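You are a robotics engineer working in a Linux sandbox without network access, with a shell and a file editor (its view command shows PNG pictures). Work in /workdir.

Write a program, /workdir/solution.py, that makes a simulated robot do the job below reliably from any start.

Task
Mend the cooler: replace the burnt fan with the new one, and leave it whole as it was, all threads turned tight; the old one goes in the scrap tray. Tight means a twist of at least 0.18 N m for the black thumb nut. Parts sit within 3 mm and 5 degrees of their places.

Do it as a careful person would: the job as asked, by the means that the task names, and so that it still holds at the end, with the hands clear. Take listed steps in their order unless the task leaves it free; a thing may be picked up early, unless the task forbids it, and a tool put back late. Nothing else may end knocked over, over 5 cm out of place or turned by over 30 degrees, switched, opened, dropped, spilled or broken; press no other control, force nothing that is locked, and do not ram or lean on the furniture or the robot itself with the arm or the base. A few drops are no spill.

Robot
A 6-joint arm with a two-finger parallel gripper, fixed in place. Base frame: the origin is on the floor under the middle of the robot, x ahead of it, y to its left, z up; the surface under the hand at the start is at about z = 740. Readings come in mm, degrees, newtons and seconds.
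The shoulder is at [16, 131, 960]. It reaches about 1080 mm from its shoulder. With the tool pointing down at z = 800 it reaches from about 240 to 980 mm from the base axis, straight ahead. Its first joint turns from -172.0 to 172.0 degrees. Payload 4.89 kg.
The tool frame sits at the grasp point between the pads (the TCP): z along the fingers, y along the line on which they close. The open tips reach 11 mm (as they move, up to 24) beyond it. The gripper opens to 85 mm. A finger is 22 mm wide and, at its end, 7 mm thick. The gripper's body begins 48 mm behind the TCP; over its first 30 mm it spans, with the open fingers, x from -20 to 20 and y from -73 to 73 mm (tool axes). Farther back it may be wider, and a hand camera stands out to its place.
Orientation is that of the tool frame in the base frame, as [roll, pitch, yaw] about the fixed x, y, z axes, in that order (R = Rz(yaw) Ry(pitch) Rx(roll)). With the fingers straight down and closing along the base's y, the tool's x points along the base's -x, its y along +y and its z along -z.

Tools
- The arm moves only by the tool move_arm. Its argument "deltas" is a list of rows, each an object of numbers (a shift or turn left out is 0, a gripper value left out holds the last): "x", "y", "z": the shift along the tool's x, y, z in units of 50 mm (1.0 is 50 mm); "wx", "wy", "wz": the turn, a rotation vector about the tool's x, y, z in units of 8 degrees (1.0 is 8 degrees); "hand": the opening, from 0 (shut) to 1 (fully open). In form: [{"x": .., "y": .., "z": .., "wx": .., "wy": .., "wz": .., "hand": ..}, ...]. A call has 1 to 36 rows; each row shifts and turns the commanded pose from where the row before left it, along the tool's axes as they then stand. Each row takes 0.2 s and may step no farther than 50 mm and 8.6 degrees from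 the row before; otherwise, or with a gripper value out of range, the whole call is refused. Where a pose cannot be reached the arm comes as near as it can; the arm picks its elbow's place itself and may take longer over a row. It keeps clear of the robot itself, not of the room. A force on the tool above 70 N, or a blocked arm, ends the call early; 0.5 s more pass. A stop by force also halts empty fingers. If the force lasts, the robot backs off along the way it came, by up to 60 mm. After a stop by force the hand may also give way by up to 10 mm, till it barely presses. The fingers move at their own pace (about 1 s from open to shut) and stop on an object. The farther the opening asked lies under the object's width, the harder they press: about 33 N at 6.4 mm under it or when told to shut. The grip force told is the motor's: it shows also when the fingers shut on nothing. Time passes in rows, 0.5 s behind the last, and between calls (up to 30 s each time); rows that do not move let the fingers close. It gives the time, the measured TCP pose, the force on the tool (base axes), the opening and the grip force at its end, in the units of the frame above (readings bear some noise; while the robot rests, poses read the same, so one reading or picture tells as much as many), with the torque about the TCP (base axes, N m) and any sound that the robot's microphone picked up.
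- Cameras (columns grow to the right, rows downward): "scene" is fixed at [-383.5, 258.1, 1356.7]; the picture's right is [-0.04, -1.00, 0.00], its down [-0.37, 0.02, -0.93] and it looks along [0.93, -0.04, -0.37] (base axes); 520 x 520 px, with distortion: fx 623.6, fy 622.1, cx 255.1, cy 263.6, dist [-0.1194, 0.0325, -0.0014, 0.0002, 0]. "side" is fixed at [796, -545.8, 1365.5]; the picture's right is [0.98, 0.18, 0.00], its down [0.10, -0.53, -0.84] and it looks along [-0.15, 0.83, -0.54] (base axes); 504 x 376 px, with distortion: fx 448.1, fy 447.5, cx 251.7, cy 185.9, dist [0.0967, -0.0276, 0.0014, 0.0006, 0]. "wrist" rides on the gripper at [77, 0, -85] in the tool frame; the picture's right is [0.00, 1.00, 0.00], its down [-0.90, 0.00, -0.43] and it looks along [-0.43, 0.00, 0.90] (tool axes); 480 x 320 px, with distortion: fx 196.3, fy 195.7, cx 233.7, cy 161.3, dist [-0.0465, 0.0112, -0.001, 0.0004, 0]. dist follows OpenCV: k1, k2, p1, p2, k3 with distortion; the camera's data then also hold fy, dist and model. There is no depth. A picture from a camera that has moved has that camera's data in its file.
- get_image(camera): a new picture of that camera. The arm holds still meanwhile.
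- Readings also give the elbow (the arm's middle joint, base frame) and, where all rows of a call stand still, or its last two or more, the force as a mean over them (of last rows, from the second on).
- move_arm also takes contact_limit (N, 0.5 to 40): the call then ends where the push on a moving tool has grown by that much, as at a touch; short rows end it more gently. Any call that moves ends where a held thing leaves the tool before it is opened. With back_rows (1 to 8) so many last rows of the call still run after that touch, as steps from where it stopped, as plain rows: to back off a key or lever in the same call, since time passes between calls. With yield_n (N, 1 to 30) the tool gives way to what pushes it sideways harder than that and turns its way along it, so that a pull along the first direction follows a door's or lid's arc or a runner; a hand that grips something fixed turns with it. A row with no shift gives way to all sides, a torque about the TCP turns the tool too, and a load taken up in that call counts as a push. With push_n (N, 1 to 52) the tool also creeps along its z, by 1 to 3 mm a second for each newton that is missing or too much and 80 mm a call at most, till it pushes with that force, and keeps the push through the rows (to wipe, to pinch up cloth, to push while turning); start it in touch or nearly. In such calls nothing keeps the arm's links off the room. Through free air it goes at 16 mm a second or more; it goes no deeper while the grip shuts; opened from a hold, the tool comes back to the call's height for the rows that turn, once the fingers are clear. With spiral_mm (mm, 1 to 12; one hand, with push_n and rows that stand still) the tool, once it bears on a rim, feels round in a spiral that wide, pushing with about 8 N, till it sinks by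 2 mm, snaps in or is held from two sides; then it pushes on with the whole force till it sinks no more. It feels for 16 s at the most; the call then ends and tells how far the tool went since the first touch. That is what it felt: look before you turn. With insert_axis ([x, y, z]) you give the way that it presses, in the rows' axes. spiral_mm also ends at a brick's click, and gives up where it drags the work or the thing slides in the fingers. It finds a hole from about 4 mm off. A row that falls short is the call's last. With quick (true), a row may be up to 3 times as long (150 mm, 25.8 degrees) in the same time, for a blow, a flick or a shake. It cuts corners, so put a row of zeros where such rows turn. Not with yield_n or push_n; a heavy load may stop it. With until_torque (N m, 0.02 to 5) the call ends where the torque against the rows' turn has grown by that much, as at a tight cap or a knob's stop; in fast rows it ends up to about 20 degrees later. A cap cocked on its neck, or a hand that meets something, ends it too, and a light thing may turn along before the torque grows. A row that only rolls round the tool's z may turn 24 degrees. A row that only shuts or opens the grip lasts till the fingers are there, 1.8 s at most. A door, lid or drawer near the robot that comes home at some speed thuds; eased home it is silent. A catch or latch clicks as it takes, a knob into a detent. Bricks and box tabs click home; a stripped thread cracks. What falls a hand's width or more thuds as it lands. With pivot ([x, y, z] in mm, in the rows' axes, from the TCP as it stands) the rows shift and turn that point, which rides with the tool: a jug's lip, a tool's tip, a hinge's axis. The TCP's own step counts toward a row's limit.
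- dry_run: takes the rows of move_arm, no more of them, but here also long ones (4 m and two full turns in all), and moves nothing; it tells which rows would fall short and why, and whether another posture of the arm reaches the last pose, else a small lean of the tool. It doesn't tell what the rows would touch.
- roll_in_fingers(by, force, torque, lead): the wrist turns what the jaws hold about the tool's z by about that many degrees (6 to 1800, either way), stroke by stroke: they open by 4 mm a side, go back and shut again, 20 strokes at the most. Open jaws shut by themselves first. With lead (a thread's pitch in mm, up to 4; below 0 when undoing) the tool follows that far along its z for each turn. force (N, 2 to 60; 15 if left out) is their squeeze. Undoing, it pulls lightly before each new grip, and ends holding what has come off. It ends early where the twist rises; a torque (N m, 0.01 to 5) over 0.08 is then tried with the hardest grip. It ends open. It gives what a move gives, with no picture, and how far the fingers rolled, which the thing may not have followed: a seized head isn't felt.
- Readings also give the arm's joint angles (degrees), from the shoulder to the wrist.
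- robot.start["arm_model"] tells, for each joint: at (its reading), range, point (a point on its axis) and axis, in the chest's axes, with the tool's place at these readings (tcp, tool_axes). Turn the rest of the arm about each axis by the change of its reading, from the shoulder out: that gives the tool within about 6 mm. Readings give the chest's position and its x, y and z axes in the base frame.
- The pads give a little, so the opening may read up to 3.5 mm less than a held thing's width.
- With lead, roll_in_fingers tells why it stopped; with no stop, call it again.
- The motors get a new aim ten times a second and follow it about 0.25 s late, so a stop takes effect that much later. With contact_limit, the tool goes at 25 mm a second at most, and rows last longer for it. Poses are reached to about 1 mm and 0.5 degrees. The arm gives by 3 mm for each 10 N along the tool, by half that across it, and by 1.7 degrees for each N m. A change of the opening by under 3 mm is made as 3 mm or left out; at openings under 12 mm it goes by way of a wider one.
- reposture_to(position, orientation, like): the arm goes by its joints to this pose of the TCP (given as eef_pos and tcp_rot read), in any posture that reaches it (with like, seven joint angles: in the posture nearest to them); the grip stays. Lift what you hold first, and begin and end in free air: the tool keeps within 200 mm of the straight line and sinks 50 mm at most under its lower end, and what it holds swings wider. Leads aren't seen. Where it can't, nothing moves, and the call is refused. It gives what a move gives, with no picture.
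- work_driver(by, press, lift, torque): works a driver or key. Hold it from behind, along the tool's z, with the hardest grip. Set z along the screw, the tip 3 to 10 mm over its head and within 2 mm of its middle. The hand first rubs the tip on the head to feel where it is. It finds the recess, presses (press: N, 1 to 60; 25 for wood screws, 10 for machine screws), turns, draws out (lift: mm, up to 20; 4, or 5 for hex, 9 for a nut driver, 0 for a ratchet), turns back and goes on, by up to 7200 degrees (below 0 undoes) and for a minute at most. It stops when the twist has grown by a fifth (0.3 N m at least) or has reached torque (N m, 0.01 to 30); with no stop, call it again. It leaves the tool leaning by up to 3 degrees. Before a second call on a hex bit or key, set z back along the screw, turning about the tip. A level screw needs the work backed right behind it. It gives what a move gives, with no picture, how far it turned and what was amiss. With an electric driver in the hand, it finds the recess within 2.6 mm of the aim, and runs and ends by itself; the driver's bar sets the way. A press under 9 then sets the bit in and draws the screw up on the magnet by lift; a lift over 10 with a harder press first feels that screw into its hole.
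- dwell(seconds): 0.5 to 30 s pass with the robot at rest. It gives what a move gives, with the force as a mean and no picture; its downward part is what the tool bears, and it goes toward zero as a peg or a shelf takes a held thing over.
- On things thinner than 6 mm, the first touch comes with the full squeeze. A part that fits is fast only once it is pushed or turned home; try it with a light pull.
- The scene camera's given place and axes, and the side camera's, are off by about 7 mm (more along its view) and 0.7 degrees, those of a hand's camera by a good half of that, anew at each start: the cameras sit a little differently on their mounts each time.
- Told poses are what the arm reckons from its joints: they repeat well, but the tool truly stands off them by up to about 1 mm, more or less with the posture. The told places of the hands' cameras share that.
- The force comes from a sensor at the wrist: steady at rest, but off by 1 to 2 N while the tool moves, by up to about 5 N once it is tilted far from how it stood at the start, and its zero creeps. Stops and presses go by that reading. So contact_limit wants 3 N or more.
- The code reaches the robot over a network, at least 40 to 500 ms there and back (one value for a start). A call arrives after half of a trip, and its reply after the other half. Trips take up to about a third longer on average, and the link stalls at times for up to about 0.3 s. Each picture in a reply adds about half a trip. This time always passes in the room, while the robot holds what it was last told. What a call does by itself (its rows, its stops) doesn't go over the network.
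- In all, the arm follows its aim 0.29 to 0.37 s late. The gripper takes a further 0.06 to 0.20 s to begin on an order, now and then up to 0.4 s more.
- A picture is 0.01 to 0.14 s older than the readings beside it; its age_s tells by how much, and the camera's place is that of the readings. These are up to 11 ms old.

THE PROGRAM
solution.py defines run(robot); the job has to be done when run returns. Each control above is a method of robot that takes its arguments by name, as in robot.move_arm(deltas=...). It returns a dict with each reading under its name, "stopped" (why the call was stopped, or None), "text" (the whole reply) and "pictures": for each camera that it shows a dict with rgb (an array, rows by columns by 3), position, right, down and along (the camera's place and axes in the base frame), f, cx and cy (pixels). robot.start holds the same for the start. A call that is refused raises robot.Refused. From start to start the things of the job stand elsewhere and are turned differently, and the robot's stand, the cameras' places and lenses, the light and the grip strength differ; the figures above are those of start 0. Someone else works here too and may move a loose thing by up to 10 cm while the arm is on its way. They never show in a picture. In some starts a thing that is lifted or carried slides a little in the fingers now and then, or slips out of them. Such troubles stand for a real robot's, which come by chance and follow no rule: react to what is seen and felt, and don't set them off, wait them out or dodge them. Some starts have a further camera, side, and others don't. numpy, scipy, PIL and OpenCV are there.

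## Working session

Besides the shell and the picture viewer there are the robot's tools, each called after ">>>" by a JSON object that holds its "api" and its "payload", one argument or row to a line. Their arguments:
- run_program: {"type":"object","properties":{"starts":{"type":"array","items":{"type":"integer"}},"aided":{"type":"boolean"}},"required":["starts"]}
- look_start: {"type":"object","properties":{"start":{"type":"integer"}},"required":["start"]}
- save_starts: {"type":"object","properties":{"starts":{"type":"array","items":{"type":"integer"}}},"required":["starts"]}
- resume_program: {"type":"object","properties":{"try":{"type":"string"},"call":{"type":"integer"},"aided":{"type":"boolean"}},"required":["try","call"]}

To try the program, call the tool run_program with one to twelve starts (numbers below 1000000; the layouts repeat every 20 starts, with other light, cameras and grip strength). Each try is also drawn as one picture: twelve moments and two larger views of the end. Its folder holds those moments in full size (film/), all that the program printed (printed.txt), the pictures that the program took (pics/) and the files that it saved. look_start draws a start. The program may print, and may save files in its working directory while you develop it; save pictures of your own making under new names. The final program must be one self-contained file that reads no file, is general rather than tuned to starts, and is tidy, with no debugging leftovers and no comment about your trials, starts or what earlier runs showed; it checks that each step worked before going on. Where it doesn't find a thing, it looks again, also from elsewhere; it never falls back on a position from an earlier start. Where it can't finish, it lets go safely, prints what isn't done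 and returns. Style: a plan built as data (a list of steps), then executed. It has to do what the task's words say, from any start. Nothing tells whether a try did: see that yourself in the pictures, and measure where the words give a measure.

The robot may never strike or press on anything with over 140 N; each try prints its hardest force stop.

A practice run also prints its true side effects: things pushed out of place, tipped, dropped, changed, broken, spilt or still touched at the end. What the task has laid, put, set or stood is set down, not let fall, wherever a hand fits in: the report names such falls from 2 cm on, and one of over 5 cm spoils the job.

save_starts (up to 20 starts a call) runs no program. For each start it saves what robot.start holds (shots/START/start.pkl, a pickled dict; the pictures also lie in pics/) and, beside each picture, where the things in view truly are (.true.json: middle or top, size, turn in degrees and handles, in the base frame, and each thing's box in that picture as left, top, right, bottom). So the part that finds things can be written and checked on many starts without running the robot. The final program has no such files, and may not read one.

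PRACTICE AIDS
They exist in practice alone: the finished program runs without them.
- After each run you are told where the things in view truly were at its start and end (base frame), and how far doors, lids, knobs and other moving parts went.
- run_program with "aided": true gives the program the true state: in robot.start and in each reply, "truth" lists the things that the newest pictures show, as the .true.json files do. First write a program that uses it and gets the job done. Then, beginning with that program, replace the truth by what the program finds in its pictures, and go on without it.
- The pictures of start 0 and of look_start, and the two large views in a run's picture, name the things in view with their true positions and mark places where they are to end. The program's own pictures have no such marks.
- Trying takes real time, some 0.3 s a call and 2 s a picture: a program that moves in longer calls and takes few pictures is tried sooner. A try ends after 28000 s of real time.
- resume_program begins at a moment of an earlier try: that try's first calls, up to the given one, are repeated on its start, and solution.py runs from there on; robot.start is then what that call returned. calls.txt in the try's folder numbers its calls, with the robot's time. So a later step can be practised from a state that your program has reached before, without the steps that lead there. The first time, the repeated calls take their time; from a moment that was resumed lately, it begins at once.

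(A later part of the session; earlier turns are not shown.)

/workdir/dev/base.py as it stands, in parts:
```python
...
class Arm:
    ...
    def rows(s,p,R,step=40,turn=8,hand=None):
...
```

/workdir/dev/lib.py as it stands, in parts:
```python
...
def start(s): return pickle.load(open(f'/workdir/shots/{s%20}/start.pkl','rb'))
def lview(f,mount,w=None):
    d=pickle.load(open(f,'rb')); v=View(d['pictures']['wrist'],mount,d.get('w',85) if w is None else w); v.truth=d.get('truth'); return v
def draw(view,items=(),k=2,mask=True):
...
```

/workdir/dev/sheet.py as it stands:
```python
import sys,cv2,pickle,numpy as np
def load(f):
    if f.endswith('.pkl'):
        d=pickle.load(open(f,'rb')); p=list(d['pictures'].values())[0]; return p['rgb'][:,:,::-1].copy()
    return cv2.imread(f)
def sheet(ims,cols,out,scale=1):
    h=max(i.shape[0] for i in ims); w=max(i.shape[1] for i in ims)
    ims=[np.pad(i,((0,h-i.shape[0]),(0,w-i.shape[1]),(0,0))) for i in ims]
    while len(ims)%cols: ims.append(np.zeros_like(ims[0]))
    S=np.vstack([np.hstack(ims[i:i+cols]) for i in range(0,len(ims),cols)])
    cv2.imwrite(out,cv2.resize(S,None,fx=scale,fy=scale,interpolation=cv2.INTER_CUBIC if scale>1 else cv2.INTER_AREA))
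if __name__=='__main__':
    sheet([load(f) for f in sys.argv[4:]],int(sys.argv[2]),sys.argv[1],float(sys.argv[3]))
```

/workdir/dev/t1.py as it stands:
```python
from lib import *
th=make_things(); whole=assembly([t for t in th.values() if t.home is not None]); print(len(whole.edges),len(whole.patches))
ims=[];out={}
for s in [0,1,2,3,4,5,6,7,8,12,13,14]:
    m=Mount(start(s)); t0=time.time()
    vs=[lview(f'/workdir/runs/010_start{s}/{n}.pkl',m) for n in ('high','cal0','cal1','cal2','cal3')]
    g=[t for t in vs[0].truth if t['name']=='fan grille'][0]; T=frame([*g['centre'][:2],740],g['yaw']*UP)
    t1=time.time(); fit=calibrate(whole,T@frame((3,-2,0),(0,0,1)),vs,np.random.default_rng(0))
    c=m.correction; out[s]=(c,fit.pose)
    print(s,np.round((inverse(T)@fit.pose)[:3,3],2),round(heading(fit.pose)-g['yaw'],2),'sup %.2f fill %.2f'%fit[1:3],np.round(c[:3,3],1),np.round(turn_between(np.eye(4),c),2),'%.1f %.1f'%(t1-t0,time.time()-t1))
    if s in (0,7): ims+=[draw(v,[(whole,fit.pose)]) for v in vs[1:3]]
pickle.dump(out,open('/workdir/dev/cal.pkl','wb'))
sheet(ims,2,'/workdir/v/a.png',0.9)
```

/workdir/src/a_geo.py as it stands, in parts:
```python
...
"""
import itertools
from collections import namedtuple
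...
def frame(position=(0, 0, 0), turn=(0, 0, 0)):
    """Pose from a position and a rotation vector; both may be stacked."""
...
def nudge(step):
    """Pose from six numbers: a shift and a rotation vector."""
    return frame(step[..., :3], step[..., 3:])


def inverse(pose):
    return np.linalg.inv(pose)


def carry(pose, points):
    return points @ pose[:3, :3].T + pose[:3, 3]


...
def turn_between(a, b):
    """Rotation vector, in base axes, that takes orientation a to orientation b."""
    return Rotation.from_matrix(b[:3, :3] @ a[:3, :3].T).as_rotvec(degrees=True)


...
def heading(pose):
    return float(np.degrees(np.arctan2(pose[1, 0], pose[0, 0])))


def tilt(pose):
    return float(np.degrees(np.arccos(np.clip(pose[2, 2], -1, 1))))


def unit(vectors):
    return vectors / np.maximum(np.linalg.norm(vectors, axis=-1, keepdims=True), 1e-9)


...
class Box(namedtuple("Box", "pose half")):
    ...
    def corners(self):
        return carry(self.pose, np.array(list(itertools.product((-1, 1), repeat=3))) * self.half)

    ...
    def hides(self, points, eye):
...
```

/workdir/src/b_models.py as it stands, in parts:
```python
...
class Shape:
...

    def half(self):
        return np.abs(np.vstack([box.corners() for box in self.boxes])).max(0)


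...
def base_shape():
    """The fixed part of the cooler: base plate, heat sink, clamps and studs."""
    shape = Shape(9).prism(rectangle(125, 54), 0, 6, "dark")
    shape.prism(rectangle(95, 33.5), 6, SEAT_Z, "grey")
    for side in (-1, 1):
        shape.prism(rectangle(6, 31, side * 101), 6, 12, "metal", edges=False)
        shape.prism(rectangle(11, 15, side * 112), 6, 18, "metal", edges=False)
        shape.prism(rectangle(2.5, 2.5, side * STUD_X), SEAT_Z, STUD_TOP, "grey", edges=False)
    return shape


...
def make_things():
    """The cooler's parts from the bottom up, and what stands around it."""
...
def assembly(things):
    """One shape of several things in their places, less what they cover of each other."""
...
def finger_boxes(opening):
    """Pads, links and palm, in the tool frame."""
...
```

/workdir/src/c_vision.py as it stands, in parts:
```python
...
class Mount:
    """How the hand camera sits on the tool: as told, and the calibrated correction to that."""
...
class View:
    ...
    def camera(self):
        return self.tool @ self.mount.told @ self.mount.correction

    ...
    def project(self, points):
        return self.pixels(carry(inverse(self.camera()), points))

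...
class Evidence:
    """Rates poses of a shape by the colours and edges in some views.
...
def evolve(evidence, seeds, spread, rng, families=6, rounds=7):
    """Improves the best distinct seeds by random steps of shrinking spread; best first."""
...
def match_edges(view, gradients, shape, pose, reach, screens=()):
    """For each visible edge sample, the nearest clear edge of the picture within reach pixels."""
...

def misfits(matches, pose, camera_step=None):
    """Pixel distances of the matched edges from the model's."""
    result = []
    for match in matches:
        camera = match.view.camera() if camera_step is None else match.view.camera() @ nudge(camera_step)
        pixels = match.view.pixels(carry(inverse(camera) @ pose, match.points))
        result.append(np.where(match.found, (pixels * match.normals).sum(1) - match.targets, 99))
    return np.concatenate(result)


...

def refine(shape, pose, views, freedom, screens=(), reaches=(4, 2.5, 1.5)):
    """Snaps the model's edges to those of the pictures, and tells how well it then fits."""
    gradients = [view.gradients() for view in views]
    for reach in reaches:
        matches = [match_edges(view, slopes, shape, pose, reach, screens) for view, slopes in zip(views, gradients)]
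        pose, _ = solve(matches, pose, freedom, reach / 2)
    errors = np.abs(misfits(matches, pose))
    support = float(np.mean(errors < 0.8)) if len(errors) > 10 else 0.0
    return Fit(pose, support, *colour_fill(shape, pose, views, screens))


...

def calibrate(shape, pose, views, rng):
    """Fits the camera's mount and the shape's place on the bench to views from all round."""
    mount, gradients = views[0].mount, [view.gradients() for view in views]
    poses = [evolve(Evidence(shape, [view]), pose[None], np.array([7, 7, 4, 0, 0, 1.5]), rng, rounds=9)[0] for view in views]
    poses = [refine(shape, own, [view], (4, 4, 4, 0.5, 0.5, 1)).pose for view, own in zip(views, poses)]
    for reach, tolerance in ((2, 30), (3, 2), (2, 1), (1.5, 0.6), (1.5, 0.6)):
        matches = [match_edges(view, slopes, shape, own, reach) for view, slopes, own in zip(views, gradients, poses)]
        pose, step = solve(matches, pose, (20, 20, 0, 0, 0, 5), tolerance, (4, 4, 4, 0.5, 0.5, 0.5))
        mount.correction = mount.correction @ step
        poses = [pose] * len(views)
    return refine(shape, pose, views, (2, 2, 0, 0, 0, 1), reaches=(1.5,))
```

View /workdir/v/a.png

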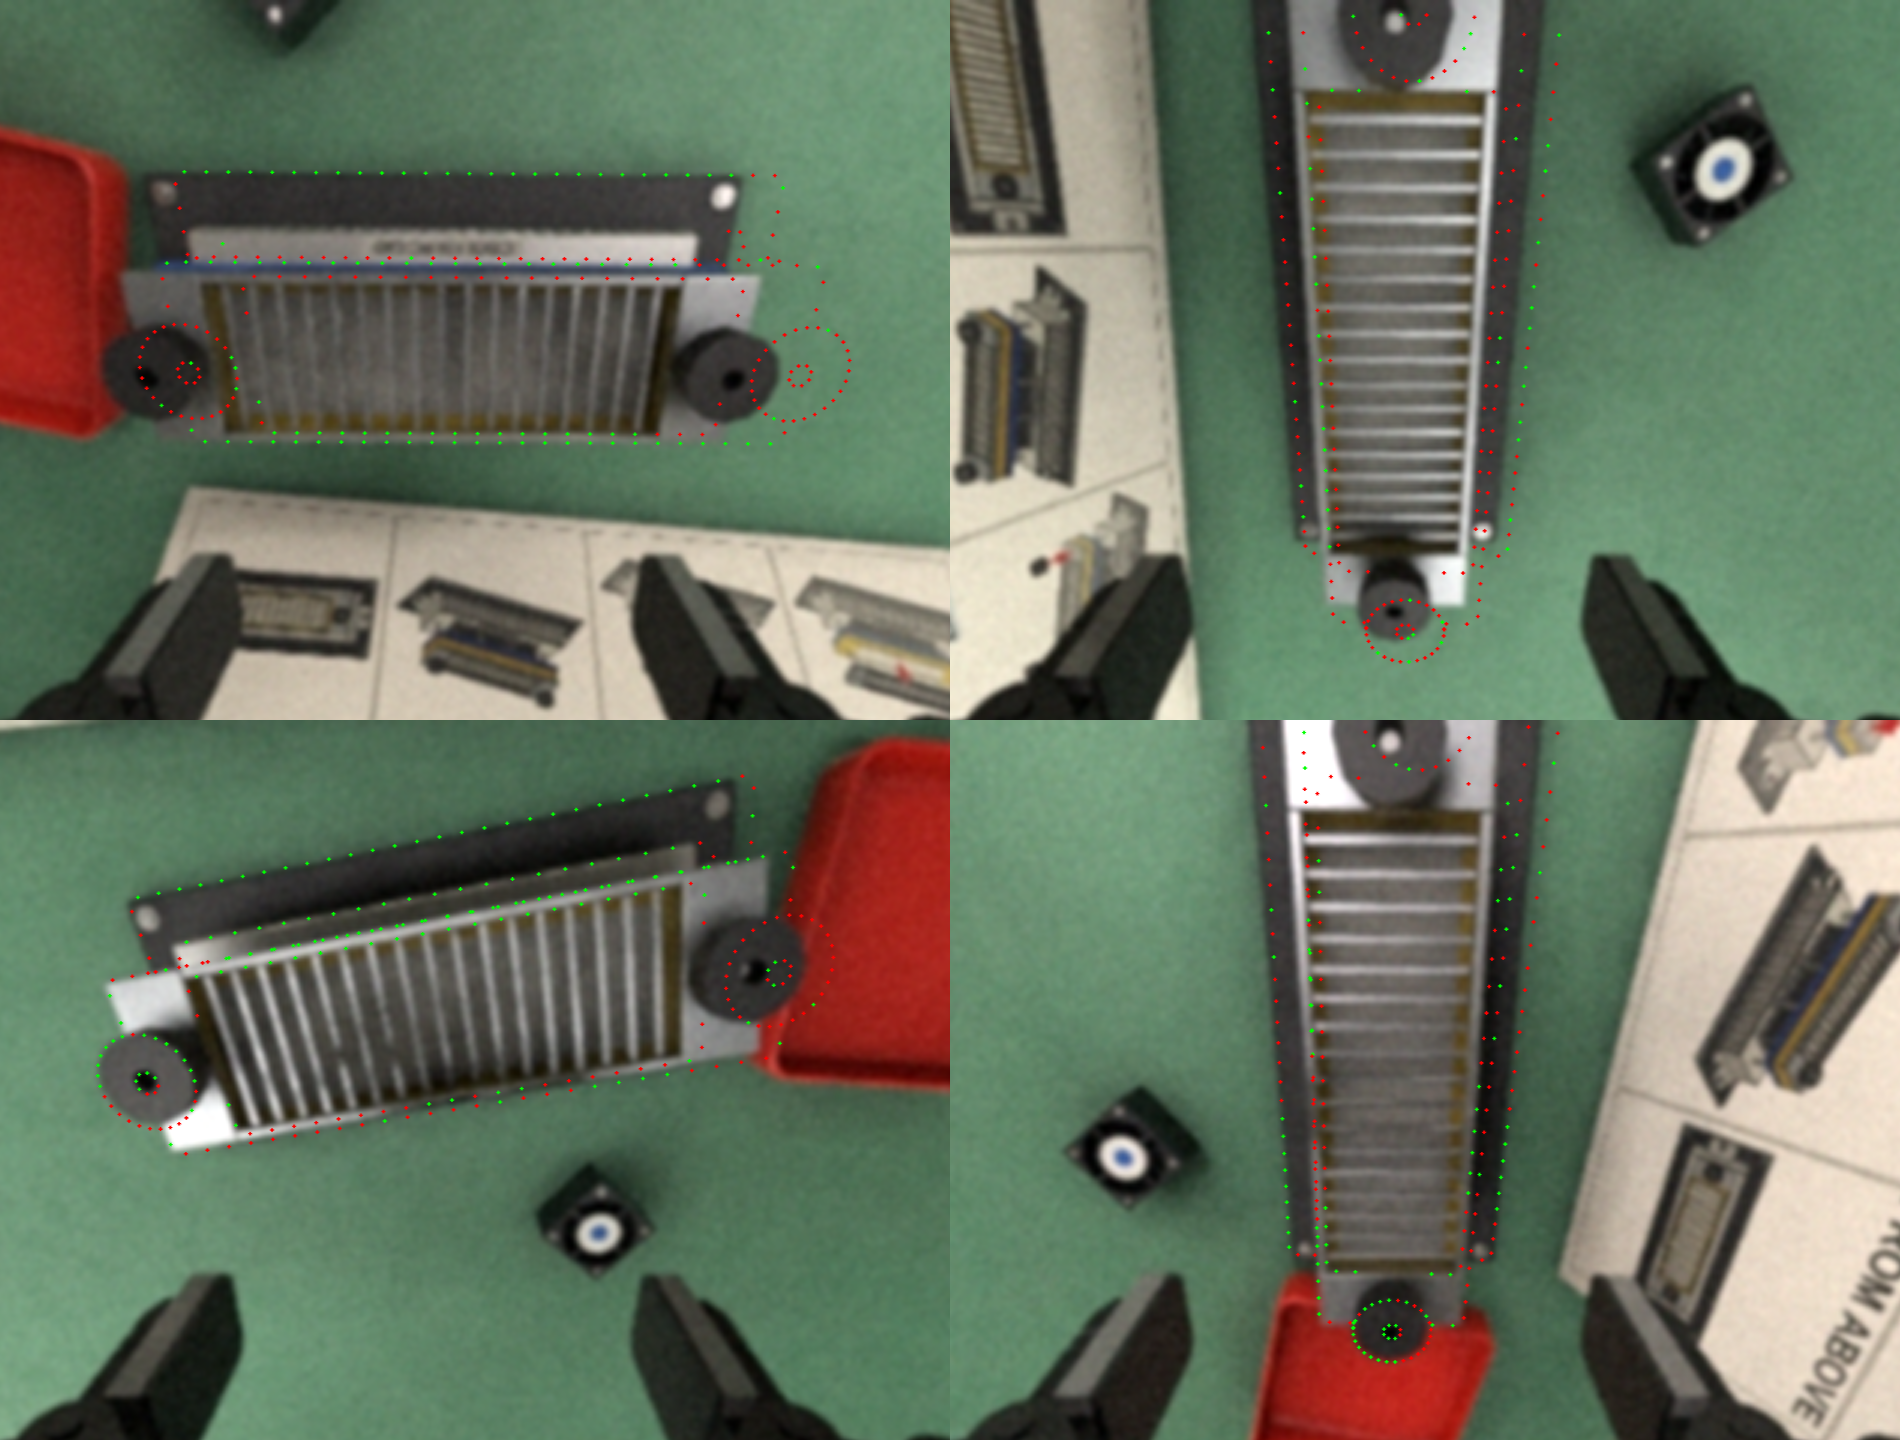

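```bash
cd /workdir && cat > dev/t2.py <<'E'
from lib import *
import copy
th=make_things(); whole=assembly([t for t in th.values() if t.home is not None])
def exposed(shape,pose,view):
    eye=carry(inverse(pose),view.camera()[:3,3]); part=copy.copy(shape)
    part.patches,part.edges=(rows[~np.any([b.hides(rows[:,:3],eye) for b in shape.boxes],0)] for rows in (shape.patches,shape.edges))
    return part
ims=[]
rng=np.random.default_rng(0)
import lib
for worth in (6,30):
  lib.EDGE_WORTH=worth
  for s in [0,7,3]:
    m=Mount(start(s))
    vs=[lview(f'/workdir/runs/010_start{s}/{n}.pkl',m) for n in ('high','cal0','cal1','cal2','cal3')]
    g=[t for t in vs[0].truth if t['name']=='fan grille'][0]; T=frame([*g['centre'][:2],740],g['yaw']*UP)
    for v in vs:
        ev=Evidence(exposed(whole,T,v),[v])
        own=evolve(ev,T[None],np.array([4,4,3,0,0,1.]),rng,rounds=9)[0]
        f=refine(whole,own,[v],(4,4,4,.5,.5,1))
        print(s,np.round((inverse(T)@own)[:3,3],1),np.round((inverse(T)@f.pose)[:3,3],1),np.round(turn_between(T,f.pose),2),'%.2f'%f.support,ev(np.array([T,own,f.pose])).round())
        if s==7 and worth==30: ims.append(draw(v,[(whole,f.pose)],k=3,mask=False)[:720,250:1200])
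sheet(ims[1:],2,'/workdir/v/a.png',1)
E
cd dev && python3 t2.py
```

```text
0 [ 4.3 -0.6  4.6] [ 4.8 -2.3  3.3] [-0.7   0.25 -0.07] 0.69 [10064. 11146. 11032.]
0 [ 3.9 -1.3  3.3] [ 4.3 -2.2  3.4] [-0.71  0.28 -0.1 ] 0.84 [10032. 13656. 13957.]
0 [2.8 2.9 4. ] [3.5 1.9 4.3] [-0.89 -0.16 -0.1 ] 0.79 [6374. 9344. 9264.]
0 [-0.7  2.4  4.4] [-1.   3.1  3.4] [ 0.51 -0.28 -0.04] 0.91 [ 7589. 10005. 10185.]
0 [ 0.  -2.3  4.7] [-0.8 -2.1  4.4] [ 0.59  0.53 -0.14] 0.77 [6553. 9165. 9144.]
7 [ 3.5 -3.4 -0.9] [ 2.6 -4.  -8.6] [ 0.03  0.71 -0.22] 0.77 [ 8217. 11142. 11111.]
7 [ 2.8 -3.1 -8.2] [  2.8  -3.5 -10.1] [-0.15  0.94 -0.23] 0.84 [ 3935. 13218. 13878.]
7 [ 1.9  5.1 -8.6] [ 3.9  4.3 -9.7] [-1.17  0.27 -0.14] 0.83 [4351. 9635. 9689.]
7 [ -4.    5.2 -10. ] [ -4.3   7.2 -10. ] [ 0.34 -1.3  -0.25] 0.90 [ 2466.  9706. 10347.]
7 [-5.1 -2.3 -7.4] [-5.7 -1.8 -9.8] [ 1.11 -0.24 -0.31] 0.80 [6262. 9405. 8977.]
3 [-0.4  3.7  0.4] [-2.   3.1 -6.6] [-0.29  0.34 -0.01] 0.73 [ 8241. 11338. 11247.]
3 [-2.6  3.6 -6. ] [-2.4  2.7 -7. ] [0.04 0.5  0.01] 0.83 [11159. 14474. 14141.]
3 [-2.9 -0.5 -6.3] [-2.5  0.6 -6.7] [-0.51 -0.6  -0.02] 0.81 [ 9300. 10184.  9936.]
3 [ 0.9 -1.  -6.8] [ 0.7  0.1 -6.9] [ 0.09 -0.69 -0.02] 0.83 [ 8536. 10433. 10542.]
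3 [ 2.1  3.3 -4.2] [ 1.5  4.3 -6.8] [ 0.26 -0.54 -0.08] 0.79 [ 6728. 10113.  9934.]
0 [ 4.4 -0.6  4.4] [ 4.8 -2.3  3.3] [-0.69  0.25 -0.07] 0.69 [18118. 25036. 24483.]
0 [ 4.  -1.4  3.7] [ 4.3 -2.2  3.4] [-0.71  0.28 -0.1 ] 0.84 [15628. 25183. 26023.]
0 [2.2 2.8 4.7] [3.5 1.9 4.3] [-0.89 -0.13 -0.09] 0.79 [ 7542. 20235. 19470.]
0 [-0.7  2.4  3.9] [-1.   3.1  3.4] [ 0.51 -0.28 -0.04] 0.91 [10188. 22482. 23490.]
0 [-0.8 -2.6  6.4] [-0.8 -2.2  4.4] [ 0.56  0.53 -0.14] 0.77 [ 8416. 18733. 18351.]
7 [ 2.1 -2.9 -5.3] [ 2.6 -4.  -8.7] [ 0.04  0.72 -0.22] 0.76 [10881. 25133. 24969.]
7 [ 2.6 -2.5 -9.3] [  2.8  -3.5 -10.1] [-0.15  0.94 -0.23] 0.84 [ 2945. 25358. 26853.]
7 [ 4.5  5.  -6.6] [ 3.4  4.7 -9.3] [-0.26  0.09 -0.23] 0.75 [   78. 20238. 19728.]
7 [-1.6  5.5 -5.1] [ -4.3   7.2 -10. ] [ 0.36 -1.3  -0.26] 0.90 [-1214. 18402. 23641.]
7 [-2.2 -2.4 -4.3] [-3.9 -2.3 -8.4] [ 0.27  0.06 -0.3 ] 0.65 [ 8911. 17969. 19026.]
3 [-2.   3.8 -1.8] [-2.   3.1 -6.6] [-0.29  0.34 -0.02] 0.73 [10261. 26298. 25413.]
3 [-2.5  3.8 -7.2] [-2.4  2.7 -7. ] [0.04 0.5  0.01] 0.83 [15126. 27281. 26965.]
3 [ 0.2 -0.6 -2.5] [-2.6  0.6 -6.7] [-0.3  -0.61 -0.04] 0.81 [19254. 22075. 22033.]
3 [ 0.9 -1.  -6.4] [ 0.7  0.1 -6.9] [ 0.09 -0.69 -0.02] 0.83 [14839. 23856. 24379.]
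3 [ 2.   3.1 -4.4] [ 1.5  4.3 -6.8] [ 0.27 -0.54 -0.08] 0.78 [ 5185. 21463. 20849.]
```

View /workdir/v/a.png

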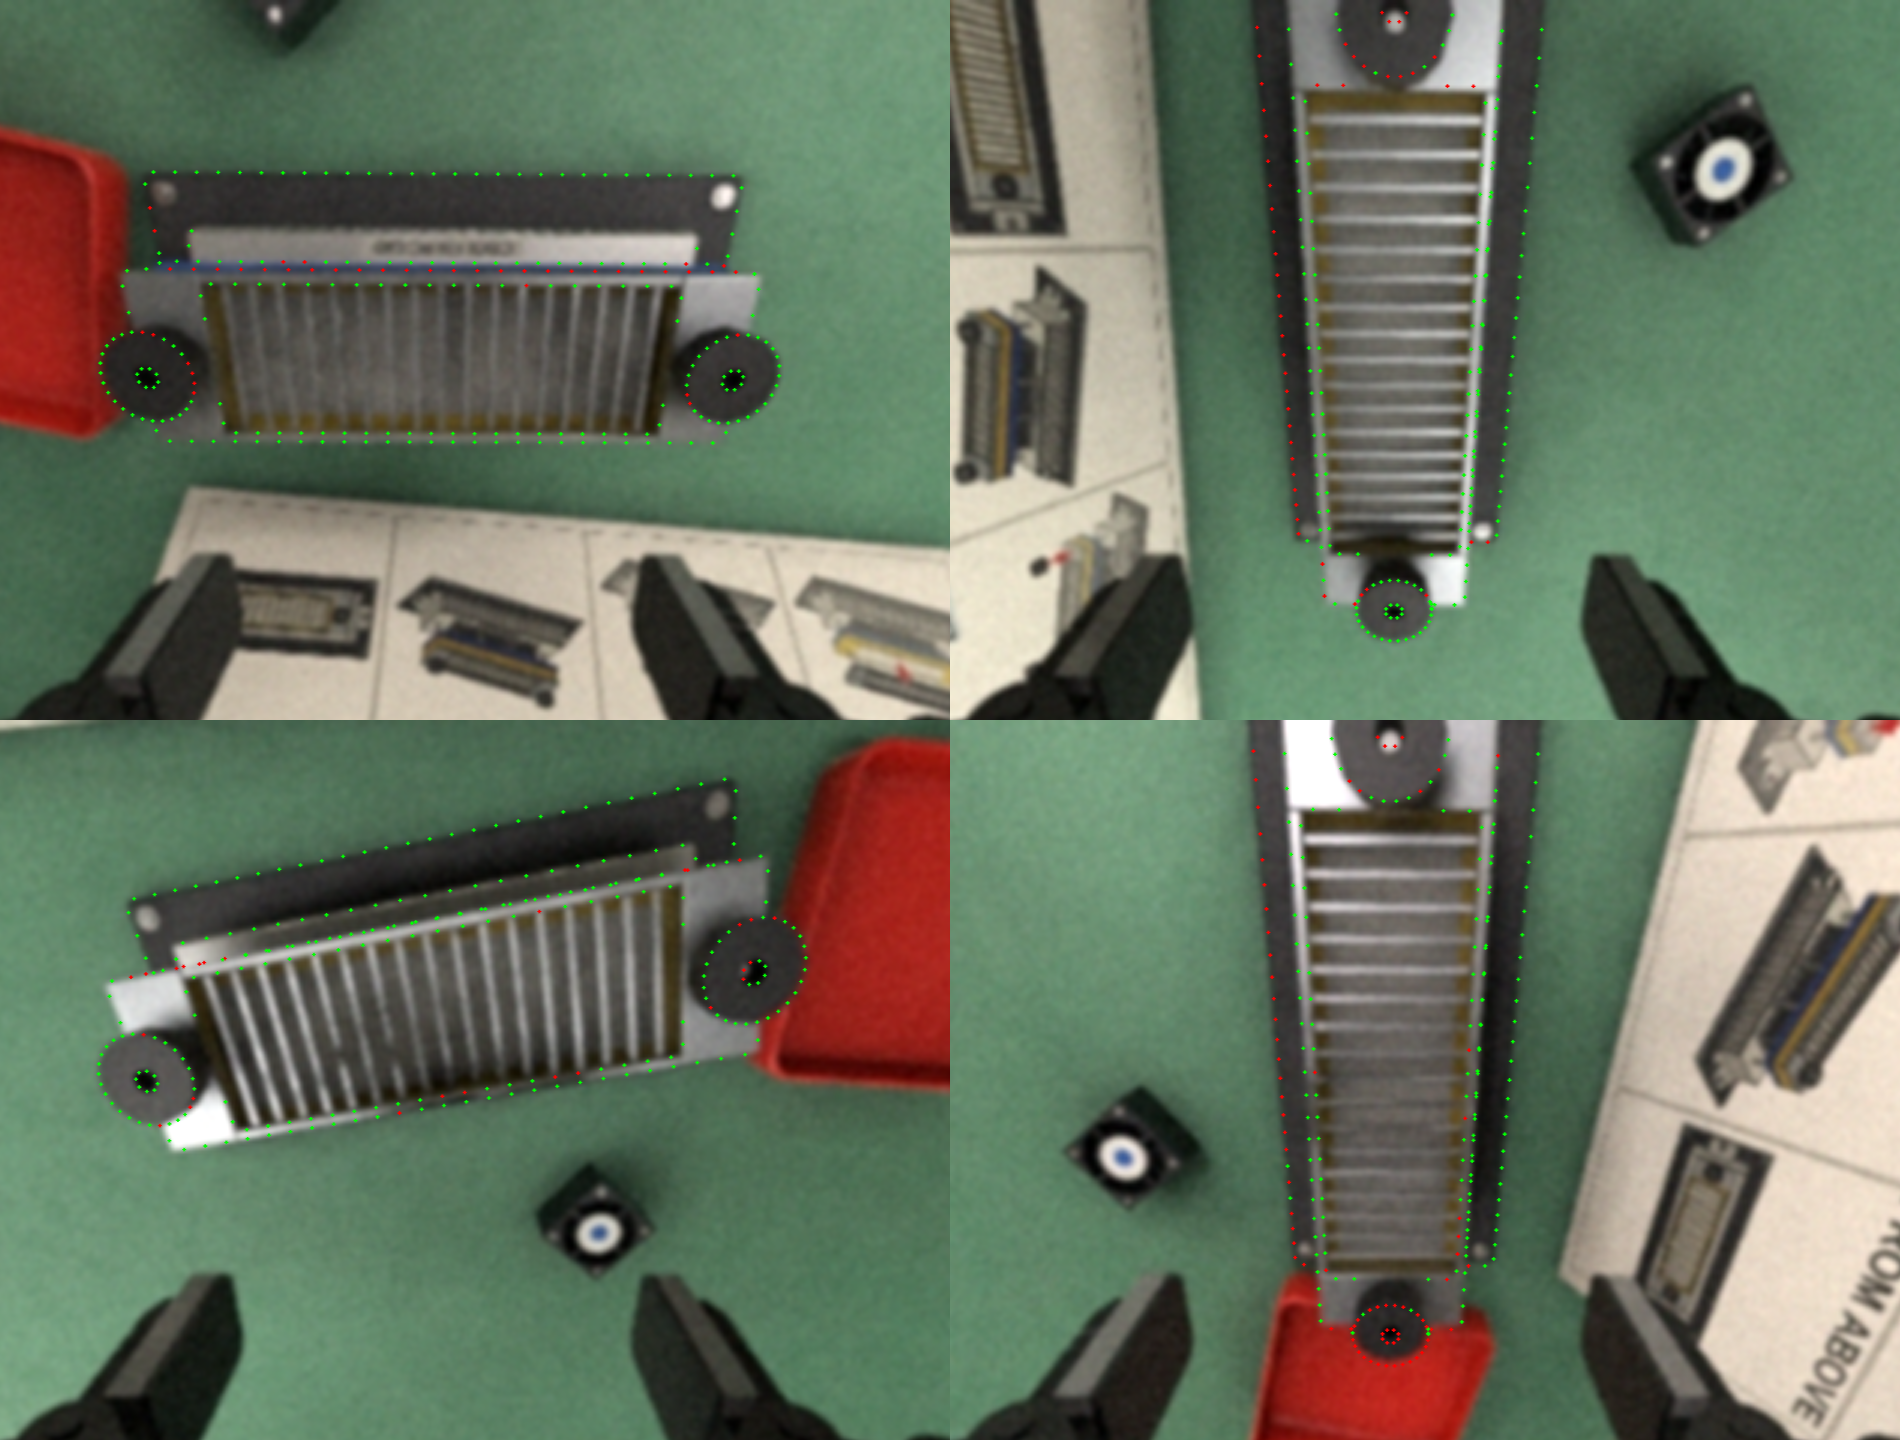

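```bash
cd /workdir && python3 - <<'E'
import re
s=open('src/c_vision.py').read()
a=s.index('def misfits'); b=s.index('def refine')
s=s[:a]+'''def misfits(matches, pose):
    """Pixel distances of the matched edges from the model's."""
    return np.concatenate([np.where(match.found, (match.view.project(carry(pose, match.points)) * match.normals).sum(1)
                                    - match.targets, 99) for match in matches])


def solve(errors, freedom, tolerance, values=None):
    """Robust least squares for values that are expected to be about as large as their freedom."""
    freedom = np.asarray(freedom, float)
    free = np.flatnonzero(freedom)
    values = np.zeros(len(freedom)) if values is None else values.copy()
    now, prior = errors(values), 1 / freedom[free] ** 2
    slopes = np.transpose([(errors(values + 0.01 * np.eye(len(values))[i]) - now) / 0.01 for i in free])
    for _ in range(6):
        weights = (np.abs(now) < 50) / (1 + (now / tolerance) ** 2) ** 2
        values[free] -= np.linalg.solve(slopes.T @ (slopes * weights[:, None]) + np.diag(prior),
                                        slopes.T @ (weights * now) + prior * values[free])
        now = errors(values)
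    return values


'''+s[b:]
s=s.replace('''        pose, _ = solve(matches, pose, freedom, reach / 2)
''','''        pose = pose @ nudge(solve(lambda step: misfits(matches, pose @ nudge(step)), freedom, reach / 2))
''')
a=s.index('def calibrate')
s=s[:a]+'''def calibrate(shape, pose, views, rng):
    """Fits the camera's mount and the shape's place on the bench to views from all round."""
    mount, gradients = views[0].mount, [view.gradients() for view in views]
    owns = []
    for view in views:
        evidence = Evidence(shape.exposed(pose, view), [view])
        seeds = pose @ nudge(rng.normal(size=(600, 6)) * (5, 5, 5, 0, 0, 0.7))
        own = evolve(evidence, seeds, np.array([2, 2, 3, 0, 0, 0.5]), rng, families=3)[0]
        owns.append(refine(shape, own, [view], (4, 4, 4, 0.5, 0.5, 1)).pose)

    def errors(values):
        mount.correction = nudge(values[:6])
        return misfits(matches, pose @ nudge(values[6:]))

    values = np.zeros(12)
    for tolerances in ((40, 4, 1.5), (1,), (0.6,)):
        matches = [match_edges(view, slopes, shape, own, 2) for view, slopes, own in zip(views, gradients, owns)]
        for tolerance in tolerances:
            values = solve(errors, (3, 3, 3, 0.2, 0.2, 0.2, 20, 20, 0, 0, 0, 5), tolerance, values)
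        owns = [pose @ nudge(values[6:])] * len(views)
    return refine(shape, owns[0], views, (2, 2, 0, 0, 0, 1), reaches=(1.5,))


'''
open('src/c_vision.py','w').write(s)
s=open('src/b_models.py').read()
s=s.replace('''    def half(self):
''','''    def exposed(self, pose, view):
        """The shape less what it hides of itself in that view."""
        eye, part = carry(inverse(pose), view.camera()[:3, 3]), copy.copy(self)
        part.patches, part.edges = (rows[~np.any([box.hides(rows[:, :3], eye) for box in self.boxes], 0)]
                                    for rows in (self.patches, self.edges))
        return part

    def half(self):
''')
open('src/b_models.py','w').write(s)
s=open('src/a_geo.py').read()
s=s.replace('import itertools','import copy\nimport itertools')
open('src/a_geo.py','w').write(s)
E
cd dev && python3 t1.py
```

```text
1030 1074
0 [1.43 0.36 0.  ] -0.08 sup 0.73 fill 0.69 [ 2.3 -1.   3.8] [-0.19  0.07  0.04] 0.4 1.2
1 [ 0.17 -1.19  0.  ] 0.33 sup 0.78 fill 0.70 [-0.7  1.6  0.2] [-0.13 -0.03 -0.04] 0.3 1.0
2 [-0.85 -0.32  0.  ] -0.28 sup 0.76 fill 0.67 [ 3.3 -1.7 -5.5] [0.05 0.15 0.08] 0.3 1.1
3 [-0.57  1.36  0.  ] -0.05 sup 0.74 fill 0.70 [-2.2  0.6 -7.2] [-0.08  0.08  0.03] 0.2 1.0
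4 [0.57 0.99 0.  ] 0.2 sup 0.75 fill 0.68 [-0.4  2.3 -7.5] [ 0.08 -0.06 -0.03] 0.3 0.9
5 [0.51 0.84 0.  ] -0.08 sup 0.78 fill 0.67 [2.5 4.1 4.4] [-0.28  0.14  0.07] 0.3 1.0
6 [-1.2  -1.05  0.  ] 0.18 sup 0.75 fill 0.70 [-3.4  0.2 -7. ] [-0.47  0.04 -0.03] 0.3 1.0
7 [-0.9   1.22  0.  ] -0.26 sup 0.77 fill 0.69 [ 3.7  5.5 -8. ] [-0.49 -0.06  0.03] 0.3 1.0
8 [-1.16 -0.15  0.  ] 0.3 sup 0.74 fill 0.68 [2.9 1.8 2.2] [-0.19 -0.1  -0.07] 0.3 1.0
12 [-0.45 -0.58  0.  ] -0.07 sup 0.77 fill 0.68 [4.7 2.3 2.5] [-0.19  0.04 -0.02] 0.3 1.0
13 [0.61 0.31 0.  ] 0.17 sup 0.80 fill 0.71 [-2.5  1.6  7. ] [-0.5 -0.  -0. ] 0.3 1.1
14 [-1.73 -0.51  0.  ] 0.25 sup 0.73 fill 0.68 [ 2.6 -1.9 -2.2] [ 0.02 -0.01 -0.08] 0.3 0.9
```

View /workdir/v/a.png

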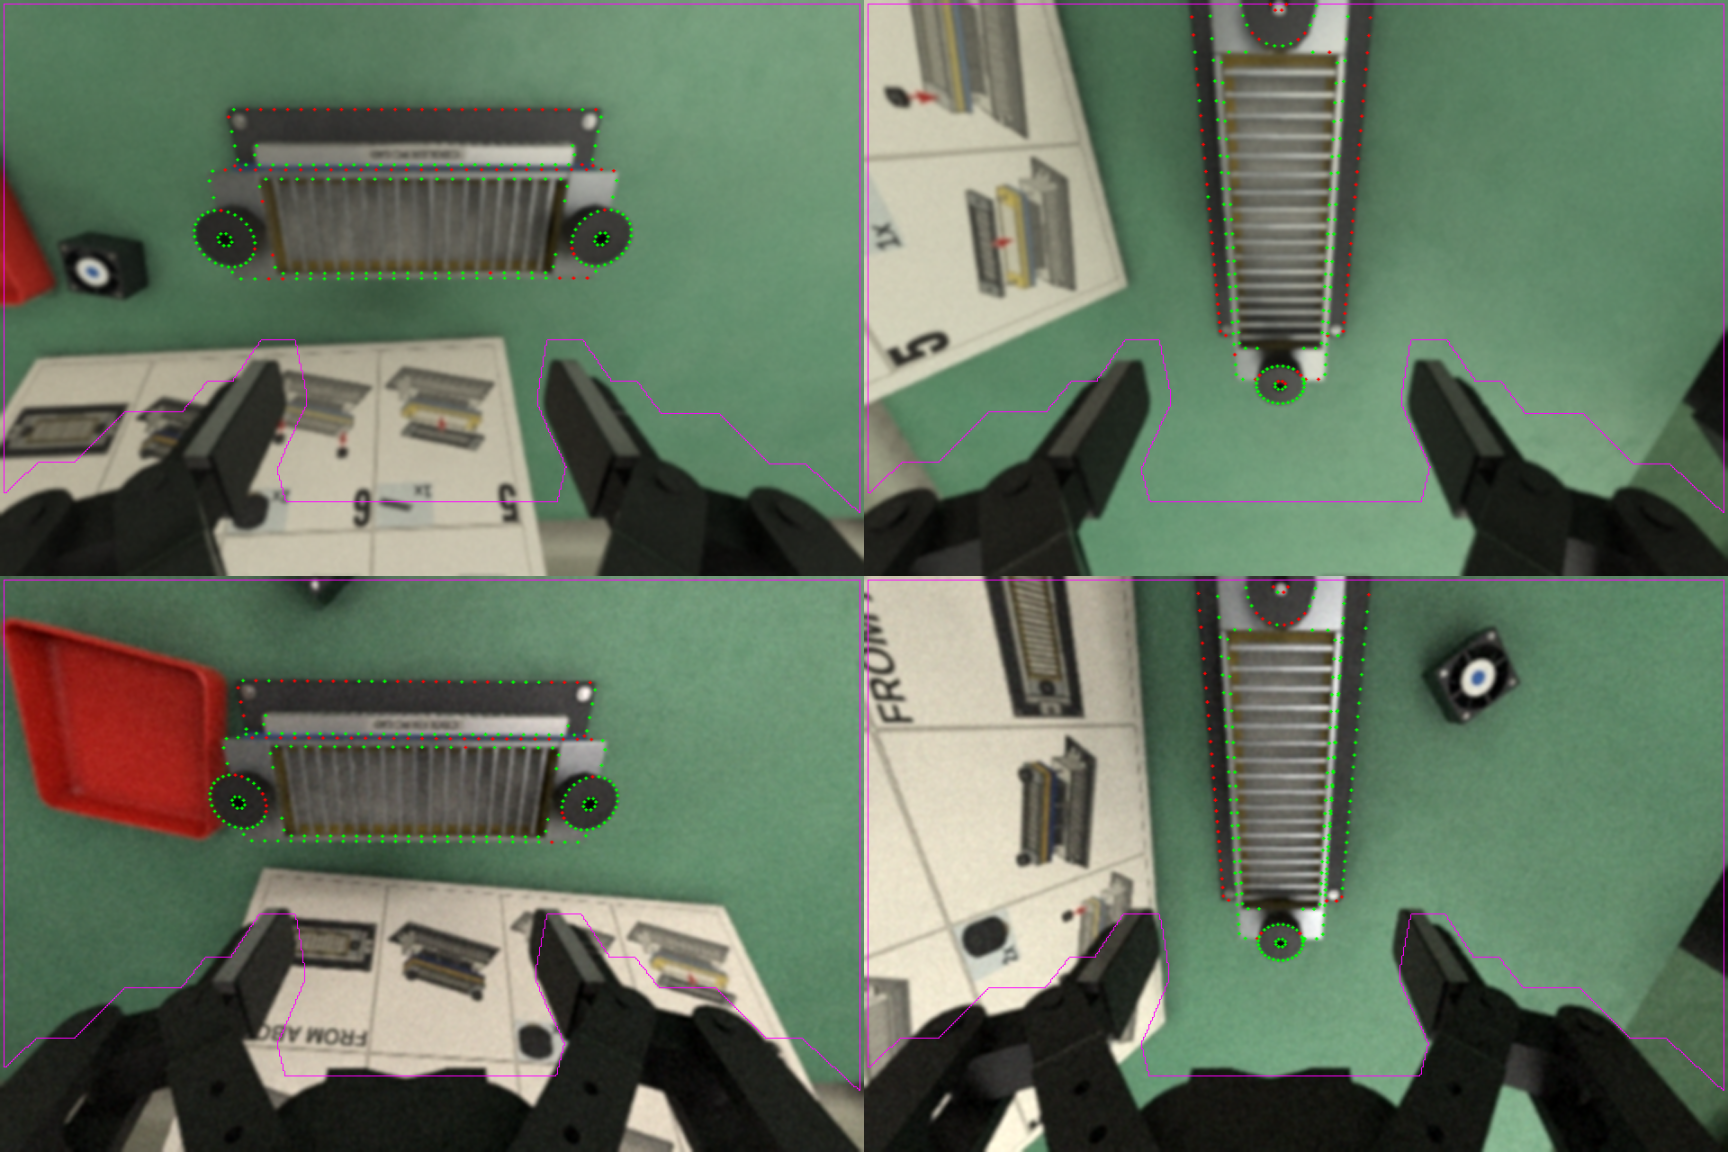

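```bash
cd /workdir && cat > dev/t3.py <<'E'
from lib import *
from collections import defaultdict
th=make_things(); whole=assembly([t for t in th.values() if t.home is not None])
cal=pickle.load(open('/workdir/dev/cal.pkl','rb'))
G=defaultdict(list)
for s,(c,P) in cal.items():
    m=Mount(start(s)); m.correction=c
    vs=[lview(f'/workdir/runs/010_start{s}/{n}.pkl',m) for n in ('cal0','cal1','cal2','cal3')]
    for v in vs:
        M=match_edges(v,v.gradients(),whole,P,2.5); e=misfits([M],P)
        for p,x,n in zip(M.points,e,M.normals):
            if abs(x)>5: continue
            row=whole.edges[np.argmin(np.linalg.norm(whole.edges[:,:3]-p,axis=1))]
            d=row[3:6]
            if abs(d[2])>0.5: continue
            r=np.hypot(abs(p[0])-82,p[1])
            if p[2]>104.9 and r<13.5: key=('nut',round(p[2],1),round(r)); out=unit(np.array([p[0]-np.sign(p[0])*82,p[1],0]))
            elif abs(d[0])>0.99: key=('y',round(p[2],1),round(abs(p[1]),1)); out=np.array([0,np.sign(p[1]),0])
            elif abs(d[1])>0.99: key=('x',round(p[2],1),round(abs(p[0]),1)); out=np.array([np.sign(p[0]),0,0])
            else: continue
            k=((v.project(carry(P,(p+out)[None]))-v.project(carry(P,p[None])))[0]@n)
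            if abs(k)>0.3: G[key].append(-x/k)
for k in sorted(G):
    if len(G[k])>20: print(k,len(G[k]),np.round(np.percentile(G[k],[25,50,75]),2))
E
cd dev && python3 t3.py
```

```text
('nut', np.float64(122.0), 3) 666 [-0.19 -0.    0.19]
('nut', np.float64(122.0), 13) 2301 [-0.25 -0.08  0.11]
('x', np.float64(6.0), np.float64(125.0)) 224 [0.13 0.5  0.9 ]
('x', np.float64(46.0), np.float64(95.0)) 48 [-0.45 -0.33 -0.15]
('x', np.float64(105.0), np.float64(70.0)) 383 [-0.38 -0.14  0.01]
('x', np.float64(105.0), np.float64(92.0)) 218 [-0.2  -0.09  0.11]
('y', np.float64(6.0), np.float64(54.0)) 2024 [0.91 1.19 1.52]
('y', np.float64(46.0), np.float64(33.5)) 462 [0.06 0.44 0.85]
('y', np.float64(74.0), np.float64(26.0)) 439 [-0.58 -0.36 -0.2 ]
('y', np.float64(84.0), np.float64(26.0)) 104 [-0.28 -0.12 -0.03]
('y', np.float64(96.0), np.float64(26.0)) 442 [-1.17 -0.91 -0.42]
('y', np.float64(105.0), np.float64(23.0)) 1894 [0.01 0.19 0.34]
('y', np.float64(105.0), np.float64(26.0)) 2003 [-0.26 -0.08  0.07]
```

```bash
cd /workdir && sed -i 's/rectangle(125, 54)/rectangle(125.5, 55.2)/; s/rectangle(95, 33.5)/rectangle(94.7, 34)/' src/b_models.py && cat > dev/t4.py <<'E'
from lib import *
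th=make_things(); whole=assembly([t for t in th.values() if t.home is not None])
for dc in [(0,0),(-.5,-.5),(.5,.5),(0,-.5),(0,.5)]:
  R=[]
  for s in [0,1,2,3,4,5,6,7,8,12,13,14]:
    m=Mount(start(s))
    vs=[lview(f'/workdir/runs/010_start{s}/{n}.pkl',m) for n in ('high','cal0','cal1','cal2','cal3')]
    for v in vs: v.centre=v.centre+dc
    g=[t for t in vs[0].truth if t['name']=='fan grille'][0]; T=frame([*g['centre'][:2],740],g['yaw']*UP)
    fit=calibrate(whole,T@frame((3,-2,0),(0,0,1)),vs,np.random.default_rng(0)); c=m.correction
    e=misfits([match_edges(v,v.gradients(),whole,fit.pose,1.5) for v in vs],fit.pose)
    R.append(np.r_[c[:3,3],turn_between(np.eye(4),c),fit.support,np.mean(np.minimum(np.abs(e),1)),(fit.pose-T)[:2,3]])
  R=np.array(R); print(dc,R.mean(0).round(3),R.std(0).round(2))
E
cd dev && python3 t4.py; python3 t1.py; python3 t3.py
```

```text
(0, 0) [ 1.021  1.597 -1.457 -0.095  0.042 -0.01   0.883  0.333  0.17   0.403] [2.36 2.17 5.22 0.2  0.15 0.06 0.01 0.02 0.91 0.78]
(-0.5, -0.5) [ 8.750e-01  1.449e+00 -1.372e+00  1.000e-03 -4.600e-02 -3.100e-02
  8.850e-01  3.320e-01  1.770e-01  4.090e-01] [2.36 2.16 5.22 0.21 0.15 0.06 0.01 0.01 0.91 0.78]
(0.5, 0.5) [ 1.171  1.752 -1.537 -0.189  0.128  0.011  0.879  0.338  0.164  0.398] [2.36 2.18 5.22 0.2  0.14 0.06 0.01 0.02 0.91 0.78]
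(0, -0.5) [ 1.017  1.455 -1.357  0.003  0.043 -0.013  0.884  0.333  0.18   0.4  ] [2.36 2.16 5.22 0.21 0.14 0.06 0.01 0.02 0.91 0.78]
(0, 0.5) [ 1.027  1.743 -1.553 -0.192  0.04  -0.007  0.881  0.333  0.161  0.407] [2.36 2.18 5.22 0.2  0.15 0.06 0.01 0.02 0.91 0.78]
1032 1074
0 [1.43 0.3  0.  ] -0.05 sup 0.87 fill 0.69 [ 2.1 -0.4  3.8] [-0.    0.15  0.03] 0.3 1.0
1 [ 0.18 -1.25  0.  ] 0.29 sup 0.88 fill 0.70 [-0.2  2.4  0.2] [ 0.11 -0.16 -0.06] 0.3 0.8
2 [-0.85 -0.31  0.  ] -0.23 sup 0.89 fill 0.68 [ 2.9 -1.6 -5.5] [0.08 0.26 0.07] 0.2 1.0
3 [-0.55  1.4   0.  ] -0.06 sup 0.88 fill 0.70 [-1.9  1.  -7.2] [0.04 0.01 0.03] 0.2 0.9
4 [0.57 0.98 0.  ] 0.18 sup 0.89 fill 0.69 [-0.6  2.5 -7.4] [ 0.12  0.   -0.03] 0.3 0.9
5 [0.53 0.71 0.  ] -0.12 sup 0.88 fill 0.68 [2.5 4.5 4.4] [-0.13  0.12  0.08] 0.2 1.0
6 [-1.16 -1.05  0.  ] 0.1 sup 0.88 fill 0.70 [-2.9  0.2 -7.1] [-0.45 -0.13  0.  ] 0.2 0.8
7 [-0.98  1.28  0.  ] -0.18 sup 0.86 fill 0.69 [ 2.7  5.8 -8.1] [-0.42  0.24  0.04] 0.2 0.9
8 [-1.15 -0.18  0.  ] 0.35 sup 0.90 fill 0.69 [3.  2.1 2.2] [-0.1  -0.11 -0.11] 0.3 0.8
12 [-0.47 -0.6   0.  ] 0.0 sup 0.88 fill 0.68 [4.2 2.6 2.6] [-0.07  0.23 -0.07] 0.3 0.9
13 [0.63 0.18 0.  ] 0.17 sup 0.89 fill 0.72 [-2.4  1.8  6.9] [-0.4  -0.02 -0.02] 0.2 0.8
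14 [-1.74 -0.5   0.  ] 0.25 sup 0.89 fill 0.68 [ 2.8 -1.8 -2.2] [ 0.06 -0.09 -0.09] 0.2 0.8
('nut', np.float64(122.0), 3) 670 [-0.2  0.   0.2]
('nut', np.float64(122.0), 13) 2303 [-0.25 -0.08  0.09]
('x', np.float64(6.0), np.float64(125.5)) 228 [-0.11  0.12  0.38]
('x', np.float64(46.0), np.float64(94.7)) 48 [-0.08  0.07  0.23]
('x', np.float64(105.0), np.float64(70.0)) 383 [-0.35 -0.1   0.02]
('x', np.float64(105.0), np.float64(92.0)) 217 [-0.18 -0.05  0.11]
('y', np.float64(6.0), np.float64(55.2)) 2136 [-0.09  0.1   0.29]
('y', np.float64(46.0), np.float64(34.0)) 630 [-0.22  0.15  0.48]
('y', np.float64(74.0), np.float64(26.0)) 440 [-0.55 -0.34 -0.15]
('y', np.float64(84.0), np.float64(26.0)) 104 [-0.21 -0.07  0.11]
('y', np.float64(96.0), np.float64(26.0)) 442 [-1.16 -0.92 -0.38]
('y', np.float64(105.0), np.float64(23.0)) 1891 [0.02 0.2  0.35]
('y', np.float64(105.0), np.float64(26.0)) 2006 [-0.25 -0.07  0.07]
```

```bash
cd /workdir && cat > dev/t5.py <<'E'
from lib import *
th=make_things(); whole=assembly([t for t in th.values() if t.home is not None])
cal=pickle.load(open('/workdir/dev/cal.pkl','rb'))
if 10 not in cal:
    m=Mount(start(10)); vs=[lview(f'/workdir/runs/003_start10/a{i}.pkl',m) for i in range(8)]
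    for v in vs: print(v.tool[:3,3].round(),heading(v.tool),tilt(v.tool))
    f=calibrate(whole,frame((630,-150,740),-90*UP),vs,np.random.default_rng(0)); print(f,m.correction.round(3))
    cal[10]=(m.correction,f.pose); pickle.dump(cal,open('/workdir/dev/cal.pkl','wb'))
def mt(s):
    m=Mount(start(s)); m.correction=cal[s][0]; return m
def boxes(v,w):
    im=draw(v,k=2)
    im=np.uint8(255*(im/255.)**0.6)
    for b in finger_boxes(w):
        c=v.project(b.at(v.tool).corners())
        for i in range(8):
            for j in (1,2,4):
                if not i&j: cv2.line(im,tuple(np.int32(c[i]*2+.5).tolist()),tuple(np.int32(c[i|j]*2+.5).tolist()),(0,255,255),1,cv2.LINE_AA)
    return im[200:]
ims=[boxes(lview(f'/workdir/runs/003_start10/h{w}.pkl',mt(10),w),w) for w in (0,20,40,60,85)]
ims.append(boxes(lview('/workdir/runs/010_start7/cal1.pkl',mt(7)),85))
sheet(ims,2,'/workdir/v/a.png',1)
E
cd dev && python3 t5.py
```

```text
[ 631. -150. 1000.] 179.9671588892211 179.88562747196025
[ 660. -150.  900.] 179.96539491090078 179.925292242706
[ 629. -152.  900.] 90.02872916422504 179.73920907915706
[630. -69. 885.] 90.12317340392917 179.7634215018964
[ 627. -234.  884.] 89.62982316089666 179.91380758585447
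[ 739. -149.  931.] 179.8688883535024 150.56038852459412
[ 530. -151.  790.] 179.91642245444257 149.67489995581911
[ 645. -332.  800.] 179.8245191090047 179.92425582566946
Fit(pose=array([[ 2.89376933e-04,  9.99999958e-01,  0.00000000e+00,
         6.29079631e+02],
       [-9.99999958e-01,  2.89376933e-04,  0.00000000e+00,
        -1.49979117e+02],
       [ 0.00000000e+00,  0.00000000e+00,  1.00000000e+00,
         7.40000000e+02],
       [ 0.00000000e+00,  0.00000000e+00,  0.00000000e+00,
         1.00000000e+00]]), support=0.8, fill=0.7719655290711179, seen=1.0) [[ 1.000e+00  5.000e-03  9.000e-03  2.186e+00]
 [-5.000e-03  1.000e+00  1.000e-03 -4.440e-01]
 [-9.000e-03 -1.000e-03  1.000e+00  2.940e-01]
 [ 0.000e+00  0.000e+00  0.000e+00  1.000e+00]]
```

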